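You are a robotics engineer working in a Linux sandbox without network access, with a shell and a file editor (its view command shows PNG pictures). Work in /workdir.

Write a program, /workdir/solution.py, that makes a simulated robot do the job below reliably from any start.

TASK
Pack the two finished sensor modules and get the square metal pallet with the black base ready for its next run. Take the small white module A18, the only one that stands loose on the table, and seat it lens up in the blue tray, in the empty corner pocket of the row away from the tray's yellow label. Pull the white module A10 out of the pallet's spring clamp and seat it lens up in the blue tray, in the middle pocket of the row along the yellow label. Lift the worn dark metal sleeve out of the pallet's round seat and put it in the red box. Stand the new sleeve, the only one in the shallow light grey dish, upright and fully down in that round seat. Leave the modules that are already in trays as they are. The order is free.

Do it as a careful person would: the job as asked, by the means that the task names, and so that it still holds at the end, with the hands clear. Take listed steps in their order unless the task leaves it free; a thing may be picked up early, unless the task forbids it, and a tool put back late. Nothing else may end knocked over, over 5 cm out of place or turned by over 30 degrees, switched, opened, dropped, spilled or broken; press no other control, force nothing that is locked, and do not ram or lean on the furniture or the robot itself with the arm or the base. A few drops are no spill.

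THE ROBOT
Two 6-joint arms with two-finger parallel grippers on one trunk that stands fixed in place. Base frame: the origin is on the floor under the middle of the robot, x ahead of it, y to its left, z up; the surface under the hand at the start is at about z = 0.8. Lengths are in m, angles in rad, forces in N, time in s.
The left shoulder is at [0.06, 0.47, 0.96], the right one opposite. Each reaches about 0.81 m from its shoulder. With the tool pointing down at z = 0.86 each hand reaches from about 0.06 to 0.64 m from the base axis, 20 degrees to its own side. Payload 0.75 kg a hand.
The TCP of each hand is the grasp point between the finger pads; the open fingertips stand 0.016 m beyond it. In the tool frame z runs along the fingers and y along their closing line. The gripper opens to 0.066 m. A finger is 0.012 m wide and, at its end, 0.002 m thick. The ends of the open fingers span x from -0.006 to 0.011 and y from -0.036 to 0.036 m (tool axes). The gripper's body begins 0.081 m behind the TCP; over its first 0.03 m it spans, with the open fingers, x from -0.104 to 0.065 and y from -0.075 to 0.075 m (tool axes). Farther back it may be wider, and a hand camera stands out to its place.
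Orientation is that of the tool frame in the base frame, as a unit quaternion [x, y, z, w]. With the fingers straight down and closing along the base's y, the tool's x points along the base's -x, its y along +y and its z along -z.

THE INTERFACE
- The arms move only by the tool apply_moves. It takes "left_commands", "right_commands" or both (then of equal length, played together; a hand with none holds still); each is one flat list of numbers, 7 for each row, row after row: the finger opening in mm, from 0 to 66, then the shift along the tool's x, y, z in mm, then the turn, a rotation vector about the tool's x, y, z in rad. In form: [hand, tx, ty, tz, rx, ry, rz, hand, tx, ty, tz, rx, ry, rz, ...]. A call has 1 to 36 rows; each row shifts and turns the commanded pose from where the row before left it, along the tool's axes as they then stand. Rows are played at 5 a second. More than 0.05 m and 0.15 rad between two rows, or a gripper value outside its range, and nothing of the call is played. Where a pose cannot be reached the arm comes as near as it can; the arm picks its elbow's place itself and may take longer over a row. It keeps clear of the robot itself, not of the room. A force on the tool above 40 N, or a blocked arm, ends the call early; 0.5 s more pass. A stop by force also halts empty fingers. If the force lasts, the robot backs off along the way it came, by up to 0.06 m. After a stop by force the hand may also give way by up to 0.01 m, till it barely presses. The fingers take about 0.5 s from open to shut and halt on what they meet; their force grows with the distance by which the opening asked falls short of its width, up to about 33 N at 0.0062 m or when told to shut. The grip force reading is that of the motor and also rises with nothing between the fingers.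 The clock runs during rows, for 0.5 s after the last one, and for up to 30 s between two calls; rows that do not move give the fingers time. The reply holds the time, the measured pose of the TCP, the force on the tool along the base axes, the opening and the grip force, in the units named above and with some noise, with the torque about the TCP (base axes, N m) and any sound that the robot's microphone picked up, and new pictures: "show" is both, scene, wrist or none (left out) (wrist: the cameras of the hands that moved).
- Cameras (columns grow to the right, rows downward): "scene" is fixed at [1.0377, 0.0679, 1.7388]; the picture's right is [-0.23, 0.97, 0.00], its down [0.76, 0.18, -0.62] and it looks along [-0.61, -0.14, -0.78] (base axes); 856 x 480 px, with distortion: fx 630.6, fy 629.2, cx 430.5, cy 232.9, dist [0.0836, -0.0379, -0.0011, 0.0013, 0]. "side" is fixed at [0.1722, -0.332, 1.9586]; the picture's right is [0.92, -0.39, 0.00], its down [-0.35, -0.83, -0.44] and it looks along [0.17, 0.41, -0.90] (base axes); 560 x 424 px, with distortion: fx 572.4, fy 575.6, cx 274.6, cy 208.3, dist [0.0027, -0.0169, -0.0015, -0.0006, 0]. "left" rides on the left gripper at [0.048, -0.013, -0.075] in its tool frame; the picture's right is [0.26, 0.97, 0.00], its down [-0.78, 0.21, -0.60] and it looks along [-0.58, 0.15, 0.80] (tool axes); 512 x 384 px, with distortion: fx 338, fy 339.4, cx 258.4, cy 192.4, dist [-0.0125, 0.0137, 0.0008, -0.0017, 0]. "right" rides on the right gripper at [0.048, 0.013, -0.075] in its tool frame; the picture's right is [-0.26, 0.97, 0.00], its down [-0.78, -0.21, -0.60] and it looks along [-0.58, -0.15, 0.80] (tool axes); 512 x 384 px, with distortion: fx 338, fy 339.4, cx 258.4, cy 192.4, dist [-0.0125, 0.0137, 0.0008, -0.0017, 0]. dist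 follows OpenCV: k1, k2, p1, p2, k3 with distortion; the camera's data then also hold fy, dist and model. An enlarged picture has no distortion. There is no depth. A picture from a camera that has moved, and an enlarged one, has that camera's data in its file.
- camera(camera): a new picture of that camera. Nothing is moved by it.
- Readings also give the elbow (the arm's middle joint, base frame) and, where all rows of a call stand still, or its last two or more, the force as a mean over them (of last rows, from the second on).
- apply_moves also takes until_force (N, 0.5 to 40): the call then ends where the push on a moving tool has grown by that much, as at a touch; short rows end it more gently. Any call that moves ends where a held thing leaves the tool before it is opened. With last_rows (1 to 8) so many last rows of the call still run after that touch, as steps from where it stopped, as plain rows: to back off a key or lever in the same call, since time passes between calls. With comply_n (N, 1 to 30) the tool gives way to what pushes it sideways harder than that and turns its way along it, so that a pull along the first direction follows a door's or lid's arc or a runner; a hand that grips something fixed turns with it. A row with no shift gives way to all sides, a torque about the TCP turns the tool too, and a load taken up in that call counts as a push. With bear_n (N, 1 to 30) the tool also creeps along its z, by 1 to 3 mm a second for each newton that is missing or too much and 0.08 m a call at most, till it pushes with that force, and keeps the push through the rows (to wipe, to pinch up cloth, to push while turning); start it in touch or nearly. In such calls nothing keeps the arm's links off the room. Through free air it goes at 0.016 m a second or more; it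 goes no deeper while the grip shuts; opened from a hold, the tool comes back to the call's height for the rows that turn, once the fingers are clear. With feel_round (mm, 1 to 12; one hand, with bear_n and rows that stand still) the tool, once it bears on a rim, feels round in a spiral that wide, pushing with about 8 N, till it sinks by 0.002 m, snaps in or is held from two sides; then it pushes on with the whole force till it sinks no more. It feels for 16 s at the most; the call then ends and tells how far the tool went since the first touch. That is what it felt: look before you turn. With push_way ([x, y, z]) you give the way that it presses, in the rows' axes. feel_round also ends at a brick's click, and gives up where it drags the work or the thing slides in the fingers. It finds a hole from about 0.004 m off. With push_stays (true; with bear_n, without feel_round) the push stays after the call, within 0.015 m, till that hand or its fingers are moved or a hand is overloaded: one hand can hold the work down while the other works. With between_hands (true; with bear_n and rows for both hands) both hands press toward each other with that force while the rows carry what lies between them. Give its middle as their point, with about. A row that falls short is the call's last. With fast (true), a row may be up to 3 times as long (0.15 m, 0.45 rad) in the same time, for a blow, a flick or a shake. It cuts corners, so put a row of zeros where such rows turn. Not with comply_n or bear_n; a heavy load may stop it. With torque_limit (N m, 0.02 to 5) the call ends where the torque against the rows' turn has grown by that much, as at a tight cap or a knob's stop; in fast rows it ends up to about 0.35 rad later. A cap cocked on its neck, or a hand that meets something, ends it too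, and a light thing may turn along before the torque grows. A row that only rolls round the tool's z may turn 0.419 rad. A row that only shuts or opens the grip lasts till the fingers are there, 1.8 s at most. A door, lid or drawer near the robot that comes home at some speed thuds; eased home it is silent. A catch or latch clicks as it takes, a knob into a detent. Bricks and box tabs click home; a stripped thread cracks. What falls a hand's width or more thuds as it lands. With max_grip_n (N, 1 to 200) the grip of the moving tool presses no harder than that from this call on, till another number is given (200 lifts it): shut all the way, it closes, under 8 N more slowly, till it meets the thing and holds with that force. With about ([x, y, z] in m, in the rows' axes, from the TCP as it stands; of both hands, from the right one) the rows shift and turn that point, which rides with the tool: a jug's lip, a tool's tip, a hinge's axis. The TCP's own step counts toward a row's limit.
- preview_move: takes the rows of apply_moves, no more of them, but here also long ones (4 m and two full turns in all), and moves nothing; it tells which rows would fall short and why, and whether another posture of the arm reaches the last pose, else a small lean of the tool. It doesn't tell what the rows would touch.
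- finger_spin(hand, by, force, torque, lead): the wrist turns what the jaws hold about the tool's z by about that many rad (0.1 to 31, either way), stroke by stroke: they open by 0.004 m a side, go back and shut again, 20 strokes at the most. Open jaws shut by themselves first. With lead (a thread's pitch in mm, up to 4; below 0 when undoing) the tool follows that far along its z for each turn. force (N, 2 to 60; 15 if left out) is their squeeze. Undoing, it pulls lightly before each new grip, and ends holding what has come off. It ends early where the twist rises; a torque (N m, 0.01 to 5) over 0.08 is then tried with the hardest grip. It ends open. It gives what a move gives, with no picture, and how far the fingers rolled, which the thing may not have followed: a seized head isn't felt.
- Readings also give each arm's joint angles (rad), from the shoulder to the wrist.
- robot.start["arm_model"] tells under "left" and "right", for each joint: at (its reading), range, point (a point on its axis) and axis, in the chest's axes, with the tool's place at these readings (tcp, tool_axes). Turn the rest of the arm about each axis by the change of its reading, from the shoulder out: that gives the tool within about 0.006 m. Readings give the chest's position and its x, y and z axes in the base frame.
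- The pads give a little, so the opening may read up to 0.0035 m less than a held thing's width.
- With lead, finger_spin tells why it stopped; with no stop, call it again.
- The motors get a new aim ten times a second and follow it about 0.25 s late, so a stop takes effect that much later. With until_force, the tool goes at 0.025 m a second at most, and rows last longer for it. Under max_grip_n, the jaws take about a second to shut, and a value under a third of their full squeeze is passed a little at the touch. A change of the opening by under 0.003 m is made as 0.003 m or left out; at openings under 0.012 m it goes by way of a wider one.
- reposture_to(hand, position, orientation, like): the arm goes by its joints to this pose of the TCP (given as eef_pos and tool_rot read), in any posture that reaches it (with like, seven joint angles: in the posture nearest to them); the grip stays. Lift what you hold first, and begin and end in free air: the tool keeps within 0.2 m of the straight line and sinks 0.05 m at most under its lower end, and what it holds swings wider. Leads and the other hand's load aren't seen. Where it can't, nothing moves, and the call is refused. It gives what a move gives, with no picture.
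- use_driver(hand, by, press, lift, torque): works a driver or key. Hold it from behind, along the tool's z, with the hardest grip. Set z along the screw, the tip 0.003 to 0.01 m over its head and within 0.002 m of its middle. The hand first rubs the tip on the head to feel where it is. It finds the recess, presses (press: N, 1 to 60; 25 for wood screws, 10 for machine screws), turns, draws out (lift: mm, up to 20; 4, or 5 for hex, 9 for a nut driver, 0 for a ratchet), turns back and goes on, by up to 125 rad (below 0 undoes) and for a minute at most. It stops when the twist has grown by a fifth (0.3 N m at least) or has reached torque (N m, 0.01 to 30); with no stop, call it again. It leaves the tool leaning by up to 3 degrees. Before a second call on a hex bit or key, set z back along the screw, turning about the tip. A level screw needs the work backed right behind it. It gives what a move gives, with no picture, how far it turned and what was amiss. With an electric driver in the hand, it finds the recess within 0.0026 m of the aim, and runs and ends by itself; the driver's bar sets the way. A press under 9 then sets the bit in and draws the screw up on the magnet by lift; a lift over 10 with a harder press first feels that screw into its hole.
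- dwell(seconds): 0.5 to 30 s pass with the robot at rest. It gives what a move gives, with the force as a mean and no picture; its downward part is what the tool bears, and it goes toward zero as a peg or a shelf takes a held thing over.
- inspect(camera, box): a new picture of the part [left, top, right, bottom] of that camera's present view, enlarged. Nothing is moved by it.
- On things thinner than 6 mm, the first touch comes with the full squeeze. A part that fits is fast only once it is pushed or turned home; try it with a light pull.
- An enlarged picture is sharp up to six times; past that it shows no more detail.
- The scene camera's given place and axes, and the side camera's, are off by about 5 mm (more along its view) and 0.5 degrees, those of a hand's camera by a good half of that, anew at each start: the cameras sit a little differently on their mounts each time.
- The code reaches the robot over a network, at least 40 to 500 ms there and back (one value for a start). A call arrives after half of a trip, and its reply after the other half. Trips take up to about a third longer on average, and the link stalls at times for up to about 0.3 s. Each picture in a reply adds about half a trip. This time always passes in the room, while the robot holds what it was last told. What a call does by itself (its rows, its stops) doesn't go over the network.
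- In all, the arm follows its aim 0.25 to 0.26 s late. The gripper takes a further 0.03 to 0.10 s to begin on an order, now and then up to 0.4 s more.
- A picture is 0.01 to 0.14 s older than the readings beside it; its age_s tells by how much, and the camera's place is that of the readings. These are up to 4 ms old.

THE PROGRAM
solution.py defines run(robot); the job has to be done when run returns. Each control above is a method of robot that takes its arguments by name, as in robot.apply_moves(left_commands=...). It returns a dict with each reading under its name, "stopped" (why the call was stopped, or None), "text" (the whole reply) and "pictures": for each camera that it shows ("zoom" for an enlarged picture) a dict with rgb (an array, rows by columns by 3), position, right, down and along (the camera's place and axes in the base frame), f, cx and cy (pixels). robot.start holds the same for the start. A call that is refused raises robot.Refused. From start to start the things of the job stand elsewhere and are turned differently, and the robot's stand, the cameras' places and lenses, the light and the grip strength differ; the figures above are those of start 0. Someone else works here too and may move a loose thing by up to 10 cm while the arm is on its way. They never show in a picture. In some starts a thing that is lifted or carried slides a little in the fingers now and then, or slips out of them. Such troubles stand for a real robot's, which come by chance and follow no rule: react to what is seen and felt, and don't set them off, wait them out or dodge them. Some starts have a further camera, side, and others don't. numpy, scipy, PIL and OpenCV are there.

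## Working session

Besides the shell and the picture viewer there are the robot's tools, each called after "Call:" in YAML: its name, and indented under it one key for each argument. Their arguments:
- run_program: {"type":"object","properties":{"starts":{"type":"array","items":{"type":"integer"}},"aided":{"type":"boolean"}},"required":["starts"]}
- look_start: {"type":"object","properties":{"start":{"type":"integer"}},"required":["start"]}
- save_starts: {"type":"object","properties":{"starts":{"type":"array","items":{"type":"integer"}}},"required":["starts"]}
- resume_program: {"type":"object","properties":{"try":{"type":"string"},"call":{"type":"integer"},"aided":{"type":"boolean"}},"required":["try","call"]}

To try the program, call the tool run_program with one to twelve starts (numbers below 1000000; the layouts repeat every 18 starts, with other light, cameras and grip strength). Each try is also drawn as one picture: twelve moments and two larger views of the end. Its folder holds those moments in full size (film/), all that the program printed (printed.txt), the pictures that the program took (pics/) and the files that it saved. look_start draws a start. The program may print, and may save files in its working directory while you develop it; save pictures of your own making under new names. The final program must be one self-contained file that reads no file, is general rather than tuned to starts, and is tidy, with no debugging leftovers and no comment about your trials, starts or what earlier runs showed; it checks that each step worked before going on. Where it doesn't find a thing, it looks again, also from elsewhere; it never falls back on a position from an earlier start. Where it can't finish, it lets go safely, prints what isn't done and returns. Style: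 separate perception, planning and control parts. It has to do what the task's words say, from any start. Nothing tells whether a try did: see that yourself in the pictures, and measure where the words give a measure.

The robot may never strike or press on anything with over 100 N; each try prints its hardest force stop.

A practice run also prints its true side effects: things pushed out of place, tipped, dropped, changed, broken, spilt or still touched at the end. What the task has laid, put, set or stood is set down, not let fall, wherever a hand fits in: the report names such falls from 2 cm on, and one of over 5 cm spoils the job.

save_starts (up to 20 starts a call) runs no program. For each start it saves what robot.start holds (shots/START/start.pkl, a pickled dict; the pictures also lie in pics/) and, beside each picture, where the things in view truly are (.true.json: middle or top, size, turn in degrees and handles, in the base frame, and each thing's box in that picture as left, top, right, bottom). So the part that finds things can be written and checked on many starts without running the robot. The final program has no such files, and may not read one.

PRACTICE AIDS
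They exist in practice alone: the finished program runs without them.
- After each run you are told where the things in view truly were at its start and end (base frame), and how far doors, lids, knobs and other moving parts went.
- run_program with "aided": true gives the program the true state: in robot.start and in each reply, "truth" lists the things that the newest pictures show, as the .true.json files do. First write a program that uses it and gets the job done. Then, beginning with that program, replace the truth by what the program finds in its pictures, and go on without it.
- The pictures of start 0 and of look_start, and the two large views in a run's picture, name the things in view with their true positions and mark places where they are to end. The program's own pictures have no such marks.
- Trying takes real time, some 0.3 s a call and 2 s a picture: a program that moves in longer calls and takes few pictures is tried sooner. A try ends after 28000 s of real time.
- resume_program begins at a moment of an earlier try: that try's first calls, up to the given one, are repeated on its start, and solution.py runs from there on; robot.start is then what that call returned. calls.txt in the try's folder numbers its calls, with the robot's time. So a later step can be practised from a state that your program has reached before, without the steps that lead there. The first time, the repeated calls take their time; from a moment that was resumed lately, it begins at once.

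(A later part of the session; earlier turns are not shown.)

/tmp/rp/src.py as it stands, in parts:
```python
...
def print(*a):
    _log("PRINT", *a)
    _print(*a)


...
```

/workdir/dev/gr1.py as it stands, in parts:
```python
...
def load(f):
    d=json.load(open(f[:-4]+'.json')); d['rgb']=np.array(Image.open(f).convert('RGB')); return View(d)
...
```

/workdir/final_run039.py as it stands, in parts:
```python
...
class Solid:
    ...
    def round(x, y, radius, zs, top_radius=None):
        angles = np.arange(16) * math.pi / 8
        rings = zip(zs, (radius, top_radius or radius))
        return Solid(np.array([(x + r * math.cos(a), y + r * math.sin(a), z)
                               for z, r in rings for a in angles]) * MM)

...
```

View /workdir/v/m244.png

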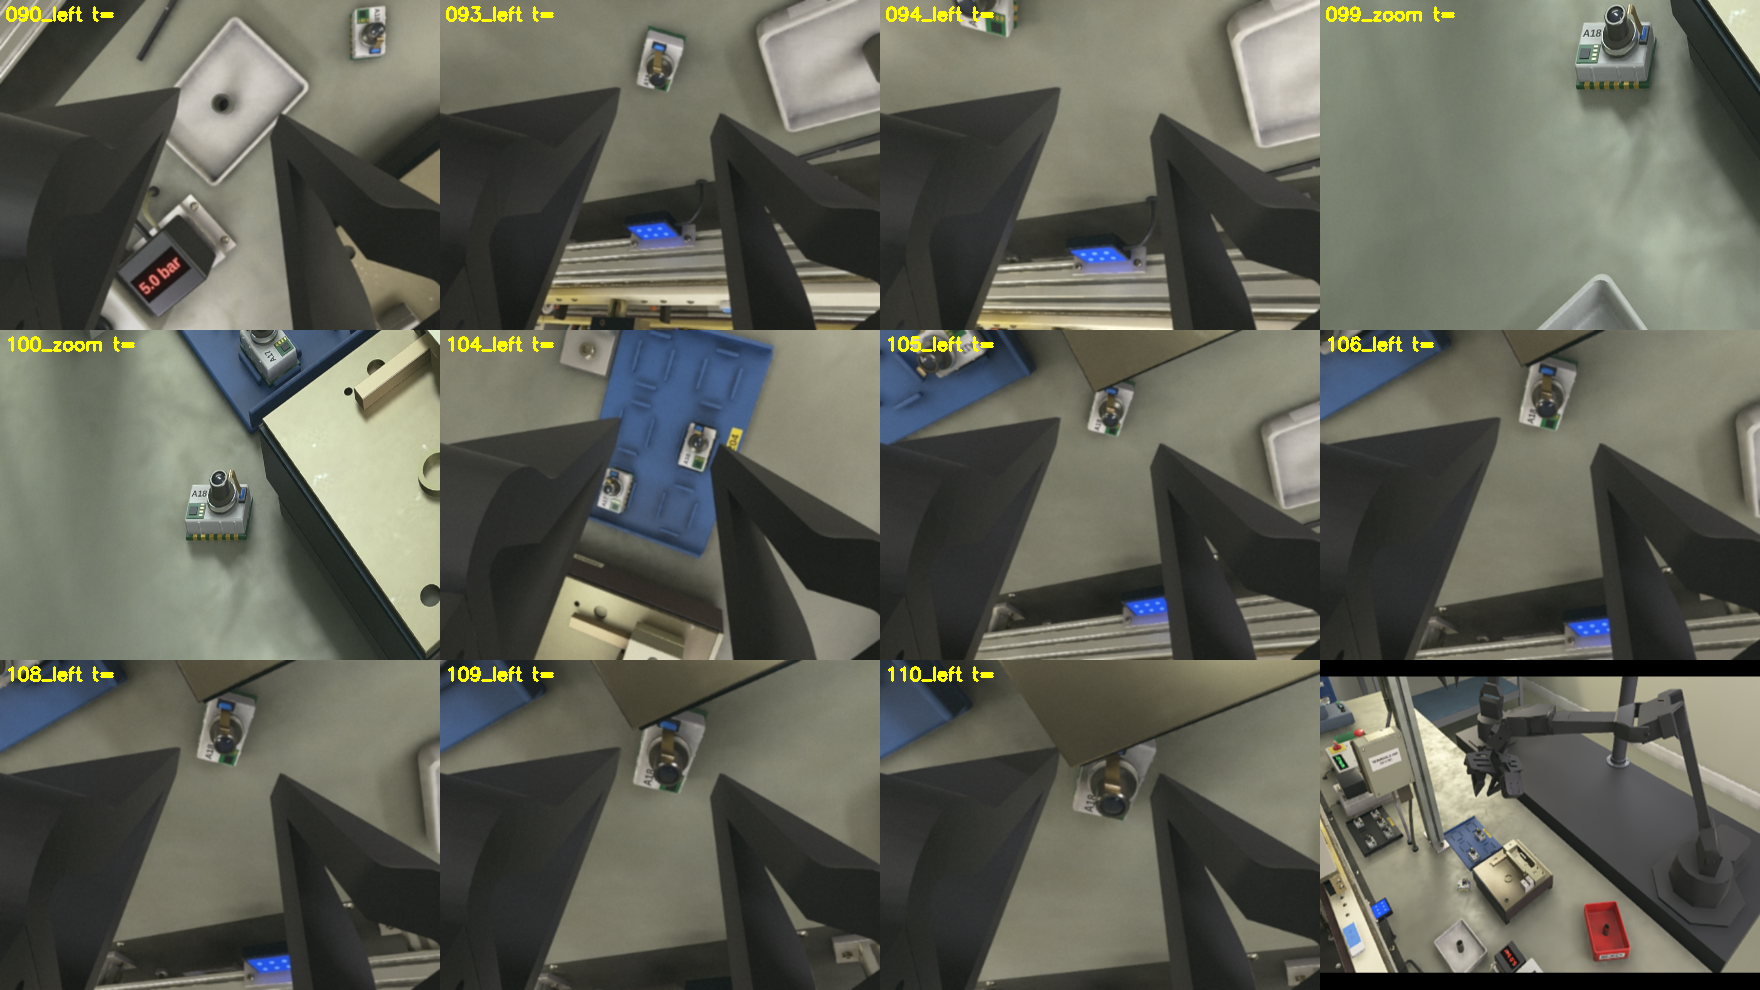

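```bash
cd /workdir && cat runs/040_start244/pics/111_left.json | cut -c1-500; echo; sed -n '73,100p' runs/040_start244/calls.txt | tr '\n' ';'; python3 - <<'EOF'
import cv2,json,numpy as np
d='runs/040_start244/'
names=['111_left','112_left','113_left','115_left','116_left','117_left','123_left','124_left','125_left','129_right','130_right']
ims=[]
for n in names:
    im=cv2.resize(cv2.imread(d+'pics/'+n+'.png'),(440,330)); j=json.load(open(d+'pics/'+n+'.json'))
    cv2.putText(im,n,(5,20),0,0.6,(0,255,255),2); ims.append(im); print(n,np.round(j['position'],3),np.round(j['along'],2))
f=cv2.imread(d+'film/09_354s.png'); ims.append(cv2.resize(f,(440,330)))
cv2.imwrite('v/m244.png',np.vstack([np.hstack(ims[k:k+4]) for k in range(0,12,4)]))
EOF
```

```text
{"position": [0.4562, 0.0733, 0.8867], "right": [0.4602, 0.8853, -0.0669], "down": [0.6154, -0.2638, 0.7427], "along": [0.6398, -0.3831, -0.6663], "f": 338.0, "cx": 258.4, "cy": 192.4, "fy": 339.4, "dist": [-0.0125, 0.0137, 0.0008, -0.0017, 0], "model": "radial", "age_s": 0.136}

73 270.7 s inspect;74 275.9 s apply_moves;75 284.2 s apply_moves;76 287.2 s apply_moves;77 296.2 s apply_moves;78 299.2 s apply_moves;79 301.8 s apply_moves;80 304.7 s apply_moves;81 307.3 s apply_moves;82 309.0 s apply_moves;83 312.4 s apply_moves;84 317.0 s apply_moves;85 322.4 s apply_moves;86 325.6 s apply_moves;87 328.0 s apply_moves;88 331.1 s apply_moves;89 333.3 s apply_moves;90 335.5 s apply_moves;91 337.7 s apply_moves;92 339.8 s apply_moves;93 341.4 s apply_moves;94 344.8 s apply_moves;95 354.2 s apply_moves;96 355.4 s apply_moves;97 362.2 s apply_moves;98 366.8 s apply_moves;99 370.2 s apply_moves;100 373.1 s apply_moves;111_left [0.456 0.073 0.887] [ 0.64 -0.38 -0.67]
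112_left [0.456 0.074 0.919] [ 0.64 -0.38 -0.67]
113_left [0.391 0.03  0.987] [ 0.59 -0.45 -0.66]
115_left [ 0.27  -0.013  0.932] [ 0.16 -0.74 -0.65]
116_left [ 0.268 -0.013  0.904] [ 0.15 -0.74 -0.66]
117_left [ 0.268 -0.012  0.902] [ 0.15 -0.74 -0.66]
123_left [ 0.267 -0.014  0.886] [ 0.15 -0.74 -0.65]
124_left [ 0.267 -0.014  0.886] [ 0.15 -0.74 -0.65]
125_left [ 0.266 -0.005  0.934] [ 0.15 -0.74 -0.65]
129_right [ 0.303 -0.086  1.022] [ 0.62  0.14 -0.77]
130_right [ 0.289 -0.047  0.984] [ 0.3  -0.18 -0.94]
```

View /workdir/v/m244.png

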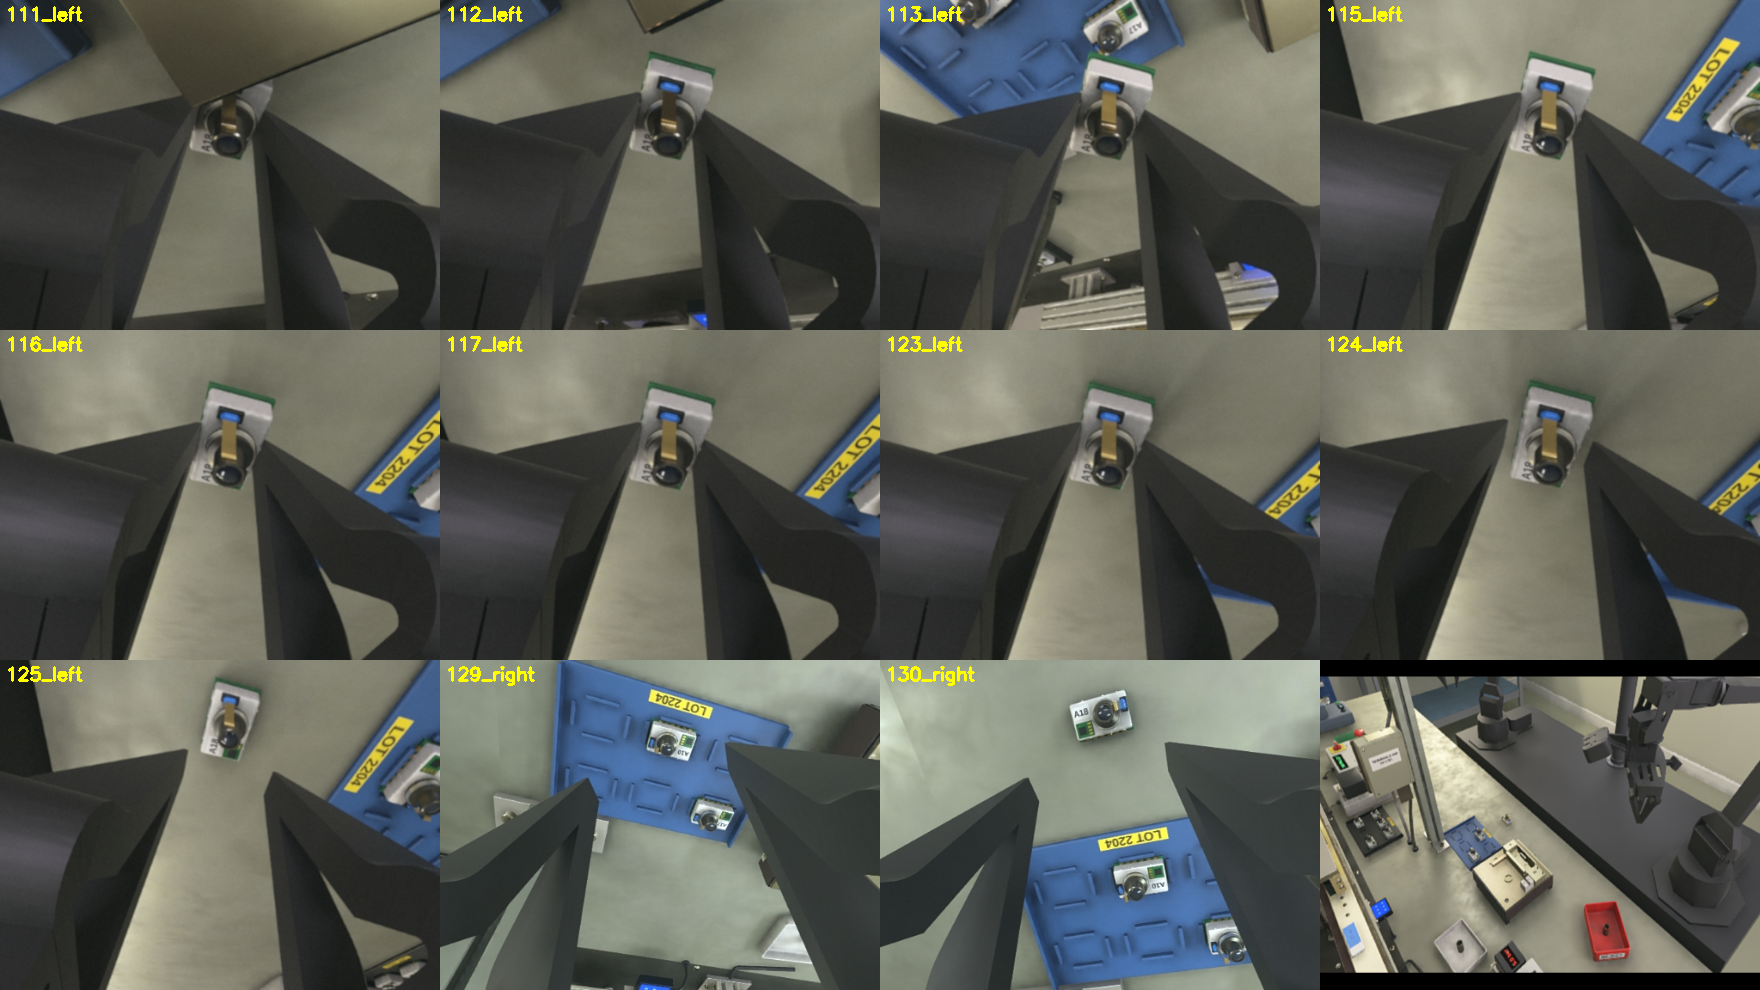

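```bash
cd /workdir && cmp solution.py final_run039.py && wc -l solution.py src/*.py && ls runs/040_start244 && sed -n 70,95p runs/040_start244/calls.txt | cut -c1-260 && cat runs/040_start244/printed.txt | tail -30
```

```text
  2452 solution.py
   144 src/p1_geometry.py
   105 src/p2_shape.py
   246 src/p3a_models.py
    66 src/p3b_kinematics.py
   401 src/p4_perception.py
   362 src/p5_world.py
   461 src/p6_planning.py
   289 src/p7_control.py
   378 src/p8_job.py
  4904 total
calls.txt
film
film.png
pics
printed.txt
solution.py
70 267.6 s apply_moves
71 267.7 s camera
72 268.5 s inspect
73 270.7 s inspect
74 275.9 s apply_moves
75 284.2 s apply_moves
76 287.2 s apply_moves
77 296.2 s apply_moves
78 299.2 s apply_moves
79 301.8 s apply_moves
80 304.7 s apply_moves
81 307.3 s apply_moves
82 309.0 s apply_moves
83 312.4 s apply_moves
84 317.0 s apply_moves
85 322.4 s apply_moves
86 325.6 s apply_moves
87 328.0 s apply_moves
88 331.1 s apply_moves
89 333.3 s apply_moves
90 335.5 s apply_moves
91 337.7 s apply_moves
92 339.8 s apply_moves
93 341.4 s apply_moves
94 344.8 s apply_moves
95 354.2 s apply_moves
A18 is not where it was
the left arm did not get there (stopped in row 9 (left hand): the force on the tool passed its limit at 40 N (the readings are from after the stop); the commanded pose is now the measured one)
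```

```bash
cd /workdir && cat src/p6_planning.py
```

```text
# ======================================================================== planning

class Trouble(Exception):
    """A step did not come out as it should."""


class Impasse(Trouble):
    """Trying again would not help."""


class Lost(Trouble):
    """A thing has to be looked for anew."""

    def __init__(self, name, why="is not where it was"):
        super().__init__(f"{name} {why}")
        self.name = name


class Place:
    """Where a thing is to stand: a pose on a host, or on the table, with a rim of some height round it."""

    def __init__(self, host, stance, rim=0.0, leeway=5 * MM):
        self.host, self.stance, self.rim, self.leeway = host, stance, rim, leeway

    def pose(self, world):
        return world[self.host] @ self.stance if self.host else self.stance

    def holds(self, world, name):
        """Whether a thing stands here, upright and fully down."""
        T = inverse(self.pose(world)) @ world[name]
        return np.linalg.norm(T[:2, 3]) < self.leeway + 1.5 * MM and abs(T[2, 3]) < 2 * MM and lean(T) < 4 * DEG

    def turned(self, angle):
        return Place(self.host, self.stance @ standing(0, 0, angle, 0), self.rim, self.leeway)


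class Tub(Place):
    """A place where a thing may lie in any way."""

    def __init__(self, host):
        super().__init__(host, pose(FLOORS[host] * EZ), leeway=12 * MM)

    def holds(self, world, name):
        return world.hosts[name] == self.host


class Aim:
    """Where to aim within a rim, given the offsets at which a thing did not go in."""

    def __init__(self, leeway, sight):
        line = np.linspace(-4 * MM, 4 * MM, 21)
        self.leeway, self.errors = leeway, np.array(list(itertools.product(line, line)))
        along = self.errors @ unit(sight[:2])
        self.odds = np.exp(-0.5 * (((self.errors ** 2).sum(axis=1) - 0.7 * along ** 2) / (0.7 * MM) ** 2))

    def _fits(self, offsets):
        excess = np.linalg.norm(offsets[..., None, :] + self.errors, axis=-1) - self.leeway
        return 1 / (1 + np.exp(excess / (0.2 * MM)))

    def best(self):
        return np.append(self.errors[(self._fits(self.errors) @ self.odds).argmax()], 0)

    def failed(self, offset):
        self.odds *= 1.02 - self._fits(offset[:2])


class Grasp:
    """An arm, the pose of its tool in a thing's frame, and the thing's width between the fingers.

    Its `roughness` is a cost, for fingers that do not lie flat on the sides of a module's body.
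    """

    def __init__(self, side, T, width, roughness=0.0):
        self.side, self.pose, self.width, self.roughness = side, T, width, roughness

    def turned(self, angle):
        return Grasp(self.side, standing(0, 0, angle, 0) @ self.pose, self.width, self.roughness)


def grasps_from(ways, overreach=0):
    """Grasps by either arm at every tilt, for ways given as turn, lowest point (mm), width (mm) and roughness.

    A tilted pad reaches past that point by the overreach, so that a thin round part cannot squirt out.
    """
    grasps = []
    for side, (turn, lowest, width, roughness), tilt in itertools.product(SIDES, ways, np.arange(-60, 61, 5) * DEG):
        R = rot(turn * EZ) @ rot(tilt * EY) @ POINTING_DOWN
        tip = (lowest + overreach * R[:, 2] * (1, 1, 0) + 5 * abs(math.sin(tilt)) * EZ) * MM
        grasps.append(Grasp(side, pose(tip - R @ TIP, R), width * MM, roughness))
    return grasps


def module_grasps():
    """A module is taken by its body, whose sides the fingers may meet askew, or by its lens tube."""
    body, tube = [], []
    for flip in (0, math.pi):
        for turn, low, width, most in ((flip, 5.2, 22, 36), (flip + math.pi / 2, 5.8, 34, 12)):
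            body += [(turn + askew, (0, 0, low), width / math.cos(askew) + 10 * abs(askew), abs(askew) / (8 * DEG))
                     for askew in np.arange(-most, most + 1, 12) * DEG]
        tube += [(FLEX + flip + askew * DEG, (LENS, 0, 19), 9.6, 4 + abs(askew) / 12) for askew in (-12, 0, 12)]
    return grasps_from(body) + grasps_from(tube, overreach=5)


def module_pinches(*overreaches):
    """A pinch on the lens tube from any side may catch the flex cable, and so is not fit to carry a module high."""
    return [pinch for rank, overreach in enumerate(overreaches) for pinch in grasps_from(
        [(FLEX + turn, (LENS, 0, 19.5), 14.6, 1 + 3 * rank + 3 * math.sin(turn) ** 2)
         for turn in np.arange(0, 360, 10) * DEG], overreach)]


MODULE_GRASPS, SLEEVE_GRASPS = module_grasps(), grasps_from([(0, (0, 0, 10), 14.6, 0)])
DEEP_PINCHES, SHALLOW_PINCHES = module_pinches(9, 5), module_pinches(1)


def backed(T, distance):
    return T @ pose(-distance * EZ)


def surface_points(solids, spacing):
    points = []
    for solid in solids:
        for corners in solid.corners[ConvexHull(solid.corners).simplices]:
            n = math.ceil(1.5 * np.linalg.norm(corners - np.roll(corners, 1, axis=0), axis=1).max() / spacing)
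            points.append(np.array([(i, j, n - i - j) for i in range(n + 1) for j in range(n + 1 - i)]) @ corners / n)
    points = np.vstack(points)
    spaced = points[np.unique(np.round(points / spacing), axis=0, return_index=True)[1]]
    return np.vstack([spaced] + [solid.corners for solid in solids])


FINGER_POINTS = np.vstack([surface_points(finger_solids(0)[:1], 4 * MM), surface_points(finger_solids(0)[1:2], 9 * MM)])
PALM_POINTS = {side: surface_points(palm_solids(side), 14 * MM) for side in SIDES}


class Room:
    """Tells how freely one arm stands among the things."""

    def __init__(self, world, side, opening, solids, but=None, caution=1.0, stroke=0.0):
        self.world, self.side, self.solids = world, side, [PLATFORM] + solids
        self.bounds = np.array([(solid.corners.min(axis=0), solid.corners.max(axis=0)) for solid in self.solids])
        tip = FINGER_POINTS[FINGER_POINTS[:, 2] > TIP[2] - 5 * MM]
        finger = np.vstack([FINGER_POINTS, tip - stroke / 4 * EY]) + opening / 2 * EY
        self.points = np.vstack([finger, finger * (1, -1, 1), PALM_POINTS[side]])
        hand = world.hands[side]
        if hand.held and hand.held != but:
            self.points = np.vstack([self.points, apply(hand.hold, world.kinds[hand.held].corners)])
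        self.depths = np.maximum(TIP[2] - self.points[:, 2], 0)
        self.margins = np.r_[0.4 * MM + caution * 0.05 * self.depths, np.full(8, 0.06)]
        self.at_tips = np.r_[self.depths < 12 * MM, np.zeros(8, bool)]

    def slack(self, q):
        """Spare room at the fingertips and at the rest of the arm, and the room above unknown things."""
        _, fore, tool = self.world.frames(self.side, q)
        points = np.vstack([apply(tool, self.points), apply(fore, np.linspace(0, FOREARM, 8)[:, None] * EZ)])
        heights = points[:, 2] - TABLE
        distances = heights.copy()
        near = ((self.bounds[:, 0] < points.max(axis=0) + 0.1)
                & (self.bounds[:, 1] > points.min(axis=0) - 0.1)).all(axis=1)
        for index in np.flatnonzero(near):
            close = points[:, 2] - self.margins < self.bounds[index, 1, 2] + 0.04
            distances[close] = np.minimum(distances[close], self.solids[index].distance(points[close]))
        distances -= self.margins
        unknown = self.world.clutter.at(self.world.clutter.heights, points)
        return (distances[self.at_tips].min(), distances[~self.at_tips].min(),
                np.where(unknown > 0, heights - unknown, 1).min())

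    def hides(self, eye, point):
        return any(solid.hides(eye, point[None], 0)[0] for solid in self.solids)

    def crowding(self, q, wanted):
        """From 0, with the wanted room all round, to 1 where the arm is about to touch something."""
        tips, rest, above = self.slack(q)
        return max(0, 1 - min(tips, rest) / wanted, min(0.7, 0.6 - above / 0.025))


def in_reach(q):
    return within_limits(q, 0.08) & (q[..., 2] > STRAIGHT_ELBOW + 0.36)


def strain(q):
    """What it costs to stand with the elbow nearly straight or the wrist far turned."""
    stretch = np.maximum(0.8 + STRAIGHT_ELBOW - q[..., 2], 0)
    twisted, rolled = np.abs(q[..., 3]), np.abs(q[..., 5])
    return ((stretch / 0.18) ** 2 + 0.5 * np.maximum(twisted - 0.5, 0)
            + 0.02 * rolled ** 2 + (np.maximum(rolled - 2.6, 0) / 0.2) ** 2)


def between(corners, step):
    """Joint angles along straight stretches between the corners, at most `step` apart."""
    return np.vstack([corners[0]] + [np.linspace(a, b, math.ceil(np.abs(b - a).max() / step + 1e-9) + 1)[1:]
                                     for a, b in zip(corners, corners[1:])])


class Planner:
    """Chooses grasps, places to put a thing down on the way, viewpoints and routes."""

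    BACK, LIFT, SPREAD, DETOUR = 0.05, 0.035, 13 * MM, 6.0

    def __init__(self, world):
        self.world = world
        self.random = np.random.default_rng(0)
        self.failures, self.intent = {side: [] for side in SIDES}, None

    def intend(self, side, T):
        self.intent = side, T

    def failed(self):
        """Notes that the work at the intended tool pose went wrong, so that others are preferred from now on."""
        if self.intent:
            self.failures[self.intent[0]].append(self.intent[1])
        self.intent = None

    def _awkwardness(self, side, T):
        """What it costs to work at tool poses of any array shape, leaving the things aside."""
        q = self.world.joints_for(side, np.stack([T, backed(T, self.BACK), shifted(T, self.LIFT * EZ)]))
        tilt = np.arccos(np.clip(-T[..., 2, 2], -1, 1))
        sight = unit(TIP - self.world.hands[side].mount[:3, 3])
        grazing = np.arccos(np.clip(-T[..., 2, :3] @ sight, -1, 1))
        cost = ((tilt / (28 * DEG)) ** 2 + (np.maximum(grazing - 45 * DEG, 0) / (25 * DEG)) ** 2 + strain(q).max(axis=0)
                + 0.02 * (q[0, ..., 5] - self.world.hands[side].joints[5]) ** 2)
        for failure in self.failures[side]:
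            D = inverse(failure) @ T
            cost += 2.5 * (np.linalg.norm(D[..., :3, 3], axis=-1) < 0.03) * (np.trace(D, axis1=-2, axis2=-1) > 3.8)
        return np.where(in_reach(q).all(axis=0) & (tilt < 63 * DEG) & (np.abs(T[..., 2, 1]) < 0.48), cost, np.inf)

    def _tightness(self, room, place, grasp):
        """What it costs to work with a grasp at a place, for the things that stand round it or hide it."""
        T = place @ grasp.pose
        poses = np.stack([T, backed(T, 0.4 * self.BACK), backed(T, self.BACK), shifted(T, self.LIFT * EZ)])
        least = np.full(3, np.inf)
        for q in self.world.joints_for(room.side, poses):
            least = np.minimum(least, room.slack(q))
            if least[1] < 0 or least[0] < -1.5 * MM:
                return np.inf
        tips, rest, above = least
        eye = apply(T, self.world.hands[room.side].mount[:3, 3])
        return (max(-tips, 0) / MM + 3 * max(1 - rest / (9 * MM), 0) ** 2 + min(max(0.005 - above, 0) / 0.005, 5)
                + 8 * room.hides(eye, apply(place, 0.01 * EZ)))

    def _rooms(self, name, caution):
        """Gives, for a grasp of a thing, the room that its arm has with the fingers open."""
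        rooms = functools.cache(lambda side, width: Room(
            self.world, side, width + self.SPREAD, self.world.hulls(name), name, caution, self.SPREAD))
        return lambda grasp: rooms(grasp.side, grasp.width)

    def _easiest(self, T, grasps, rooms, most):
        """For each arm, the easiest of the grasps that can take a thing at T."""
        found = []
        for side in SIDES:
            own = [grasp for grasp in grasps if grasp.side == side]
            costs = self._awkwardness(side, T @ np.array([grasp.pose for grasp in own])) + [g.roughness for g in own]
            easiest = (own[index] for index in np.argsort(costs)[:np.isfinite(costs).sum()])
            found += itertools.islice((grasp for grasp in easiest if self._tightness(rooms(grasp), T, grasp) < 8), most)
        return found

    def _free_spots(self, name, turns):
        """Places on the bare table, well away from the things but no nearer to its edges than they are."""
        world, clutter = self.world, self.world.clutter
        corners = {other: apply(world[other], world.kinds[other].corners) for other in world.lying_about()}
        feet = np.vstack([points[points[:, 2] < TABLE + 0.01, :2] for points in corners.values()])
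        ground = ConvexHull(np.vstack([feet, feet * (0, 1) + (feet[:, 0].min() + 0.02, 0)]))
        free = cv2.erode(np.uint8(clutter.bare), np.ones((7, 7))).astype(bool)[::3, ::3]
        spots = np.c_[clutter.places[::3, ::3][free], np.full(free.sum(), TABLE + 2 * MM)]
        spots = spots[(spots[:, :2] @ ground.equations[:, :2].T + ground.equations[:, 2]).max(axis=1) < 0]
        for other in set(corners) - {name}:
            for solid in world.kinds[other].hull:
                spots = spots[solid.moved(world[other]).distance(spots) > 0.04]
        places = [Place(None, standing(x, y)) for x, y, _ in thinned(spots, 36)] + [Place("pallet", PALLET_TOP)]
        return [place.turned(turn) for place in places for turn in turns]

    def refuge(self, side):
        """The easiest free place for what a hand holds."""
        world, hand = self.world, self.world.hands[side]
        grasp = Grasp(side, inverse(hand.hold), hand.opening)
        room = self._rooms(hand.held, 1.0)(grasp)
        places = self._free_spots(hand.held, np.arange(0, 360, 15) * DEG)
        poses = np.array([place.pose(world) for place in places])
        costs = self._awkwardness(side, poses @ grasp.pose)
        for index in np.argsort(costs)[:np.isfinite(costs).sum()]:
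            if self._tightness(room, poses[index], grasp) < 8:
                return places[index]
        return Place(*world.rests[hand.held])

    def _cheapest(self, costs, known, tightness):
        """The first two legs of the cheapest way from place 0 to place 1, straight or with one stop; or None.

        A leg is a grasp, a place and a turn. Costs that are not `known` get their tightness added as needed.
        """
        while True:
            best = costs.min(axis=2)
            there, onward = best[:, :1] + best, best + best[:, 1:2] + self.DETOUR
            onward[:, 1] = 0
            totals = there.min(axis=0) + onward.min(axis=0)
            stop = 1 + totals[1:].argmin()
            if not np.isfinite(totals[stop]):
                return None
            first, second = there[:, stop].argmin(), onward[:, stop].argmin()
            legs = [(first, 0), (first, stop)] + [(second, stop), (second, 1)] * int(stop > 1)
            legs = [(g, p, costs[g, p].argmin()) for g, p in legs]
            if all(known[leg] for leg in legs):
                return legs[:2]
            for leg in legs:
                if not known[leg]:
                    costs[leg], known[leg] = costs[leg] + tightness(*leg), True

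    def carriage(self, name, goal):
        """The next grasp for a thing, and where to put it with that: at the goal, or where it can be taken anew."""
        return self._carriage(name, goal, 1.0) or self._carriage(name, goal, 0.3)

    def _carriage(self, name, goal, caution):
        world, kind, rooms = self.world, self.world.kinds[name], self._rooms(name, caution)
        grasps = [grasp for grasp in (MODULE_GRASPS if kind is MODULE else SLEEVE_GRASPS) if not grasp.roughness]
        holder = world.holder(name)
        if holder:
            grasps.insert(0, Grasp(holder.side, inverse(holder.hold), holder.opening))
        elif kind is MODULE and (caution < 1 or not world.hosts[name]):
            grasps += self._easiest(world[name], [grasp for grasp in MODULE_GRASPS if grasp.roughness], rooms, 25)
        places = [Place(None, world[name]), goal]
        places += self._free_spots(name, np.arange(0, 360, 30) * DEG if kind.period else [0])
        if kind.period:
            turns = np.array([(0, math.pi * (place is goal)) for place in places])
        else:
            turns = np.tile(np.arange(0, 360, 15) * DEG, (len(places), 1))
        poses = np.array([[place.turned(turn).pose(world) for turn in row] for place, row in zip(places, turns)])
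        costs = np.full((len(grasps),) + turns.shape, np.inf)
        for grasp, row in zip(grasps, costs):
            row[:2] = self._awkwardness(grasp.side, poses[:2] @ grasp.pose) + grasp.roughness
            if np.isfinite(row).any() or holder and grasp is grasps[0]:
                row[2:] = self._awkwardness(grasp.side, poses[2:] @ grasp.pose)
        costs[:, 1] *= 2.5 if goal.leeway < 3 * MM else 1
        known = np.zeros(costs.shape, bool)
        if holder:
            costs[1:, 0], costs[0, 0], known[0, 0] = np.inf, 0, True
        legs = self._cheapest(costs, known, lambda g, p, t: self._tightness(rooms(grasps[g]), poses[p, t], grasps[g]))
        if legs is None:
            return None
        taken, put = turns[legs[0][1:]], turns[legs[1][1:]]
        return grasps[legs[0][0]].turned(taken), places[legs[1][1]].turned(put - taken)

    def _free_shifts(self, name):
        """Short straight ways over the table along which a module touches nothing."""
        world = self.world
        start, solids = world[name][:3, 3] + 2 * MM * EZ, world.hulls(name)
        for length, angle in itertools.product((0.025, 0.05, 0.075, 0.1), np.arange(0, 360, 20) * DEG):
            shift = rot(angle * EZ) @ EX * length
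            way = start + np.linspace(0, 1, 11)[:, None] * shift
            gaps = np.min([solid.distance(way) for solid in solids], axis=0)
            if (gaps.min() > min(0.028, gaps[0] - 0.5 * MM) and gaps[-1] > 0.03
                    and world.clutter.at(world.clutter.heights, way[5:]).max() < 0.005):
                yield shift

    def haul(self, name):
        """A pinch for a module that no grasp reaches, and the tool's pose where it has come within reach; or None."""
        ways = itertools.product((DEEP_PINCHES, SHALLOW_PINCHES), (1.0, 0.3))
        return next(filter(None, (self._haul(name, pinches, caution) for pinches, caution in ways)), None)

    def _haul(self, name, pinches, caution):
        T, rooms = self.world[name], self._rooms(name, caution)
        pinches = self._easiest(T, pinches, rooms, 6)
        grasps, count = pinches + [grasp for grasp in MODULE_GRASPS if not grasp.roughness], len(pinches)
        poses = np.array([T, T] + [shifted(T, shift) @ standing(0, 0, turn, 0) for shift in self._free_shifts(name)
                                   for turn in np.arange(-40, 41, 20) * DEG])
        costs = np.array([self._awkwardness(g.side, poses @ g.pose) + g.roughness for g in grasps])[..., None]
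        known = np.zeros(costs.shape, bool)
        costs[:count, 1], costs[count:, 0], costs[count:, 1], known[count:, 1] = np.inf, np.inf, 0, True

        def tightness(g, p, _):
            passed = [T @ twist(difference(T, poses[p]) * share) for share in ((0.5, 1) if g < count else (1,))]
            return max(self._tightness(rooms(grasps[g]), place, grasps[g]) for place in passed)

        legs = self._cheapest(costs, known, tightness)
        return legs and (grasps[legs[0][0]], poses[legs[1][1]] @ grasps[legs[0][0]].pose)

    def room(self, side):
        world = self.world
        return Room(world, side, world.hands[side].opening, world.hulls() + world.arm_solids(SIDES[side == "left"]))

    def roomiest(self, side, poses, costs, wanted):
        """The joints for the cheapest of these tool poses, counting in how crowded they are."""
        room, best = self.room(side), (np.inf, None)
        joints = self.world.joints_for(side, np.array(poses))
        costs = costs + strain(joints)
        for index in np.argsort(costs):
            if costs[index] < best[0] and in_reach(joints[index]):
                crowding = room.crowding(joints[index], wanted)
                if crowding < 1 and costs[index] + 5 * crowding < best[0]:
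                    best = costs[index] + 5 * crowding, joints[index]
        if best[1] is None:
            raise Trouble(f"no free place for the {side} hand")
        return best[1]

    def standoff(self, side, T):
        """Joints for a pose near T that leaves room for what is not yet known and keeps the work in view."""
        shifts = np.array(list(itertools.product(*[np.arange(-3, 4) * 0.012] * 2, (0, 0.012, 0.03))))
        costs = np.linalg.norm(shifts, axis=1) / 0.02 + np.maximum(-shifts @ T[:3, 0], 0) / 0.008
        return self.roomiest(side, [shifted(T, shift) for shift in shifts], costs, 0.022)

    def viewpoint(self, side, point, distance):
        """Joints at which the hand's camera has a free view of a point."""
        hand = self.world.hands[side]
        sight = hand.mount[:3, :3] @ unit([0, -0.2, 1])
        outward = unit((point - SHOULDER[side]) * (1, 1, 0))
        room = self.room(side)
        poses, costs = [], []
        for yaw, tilt, scale in itertools.product(np.arange(12) * 30 * DEG, np.arange(4) * 15 * DEG, (1, 1.3, 1.7)):
            R = rot(tilt * np.cross(outward, EZ)) @ rot(yaw * EZ) @ POINTING_DOWN
            eye = point - scale * distance * R @ sight
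            if not room.hides(eye, point + 0.03 * EZ):
                poses.append(pose(eye - R @ hand.mount[:3, 3], R))
                travel = np.abs(self.world.joints_for(side, poses[-1]) - hand.joints).max()
                costs.append((angle_between(R @ sight, -EZ) / (35 * DEG)) ** 2 + 3 * (scale - 1) + 0.3 * travel)
        if not poses:
            raise Trouble("no free view")
        return self.roomiest(side, poses, costs, 0.04)

    def _detours(self, side, start, end):
        def aside(share, up, inward):
            T = self.world.tool(side, start + share * (end - start))
            toward = unit((SHOULDER[side] - T[:3, 3]) * (1, 1, 0))
            q = self.world.joints_for(side, shifted(T, up * EZ + inward * toward))
            return np.clip(q, LOWEST + 0.1, HIGHEST - 0.1)

        yield [start, end]
        for up, inward in itertools.product((0.015, 0.035, 0.06, 0.1, 0.16), (0, 0.04, 0.1, 0.18)):
            for shares in ((0.5,), (0,), (1,), (0, 1), (0.2, 0.8)):
                yield [start] + [aside(share, up, inward) for share in shares] + [end]

    def _scatter(self, start, end):
        for _ in range(150):
            sway = self.random.normal(size=(2, 6)) * (0.3, 0.3, 0.4, 0.15, 0.3, 0.3) * self.random.uniform(0.2, 1)
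            yield [start, *np.clip(np.array([start, end]) + sway, LOWEST + 0.1, HIGHEST - 0.1), end]

    def route(self, side, end):
        """Corners, as joint angles, of a short way to the end that keeps clear of everything."""
        room, start = self.room(side), self.world.hands[side].joints
        ends = [room.crowding(q, 0.025) for q in (start, end)]

        def length(corners):
            tips = self.world.tool(side, between(corners, 0.3))[:, :3, 3]
            return np.linalg.norm(np.diff(tips, axis=0), axis=1).sum() + 0.02 * np.abs(np.diff(corners, axis=0)).sum()

        best = (np.inf, None)
        for candidates in (self._detours(side, start, end), self._scatter(start, end)):
            measured = [(length(corners), corners) for corners in candidates]
            for cost, corners in sorted(measured, key=lambda pair: pair[0]):
                if cost >= best[0]:
                    break
                path = between(corners, 0.04)
                for q in path[self.random.permutation(len(path))]:
                    crowding = room.crowding(q, 0.025)
                    allowed = max(0.85, *(at - 2 * np.abs(q - near).max() + 0.05
                                          for at, near in zip(ends, (start, end))))
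                    cost += np.inf if crowding > allowed else 0.12 * crowding ** 2
                    if cost >= best[0]:
                        break
                else:
                    best = cost, corners
            if best[1] is not None:
                return best[1]
        raise Trouble(f"no free way for the {side} arm")
```

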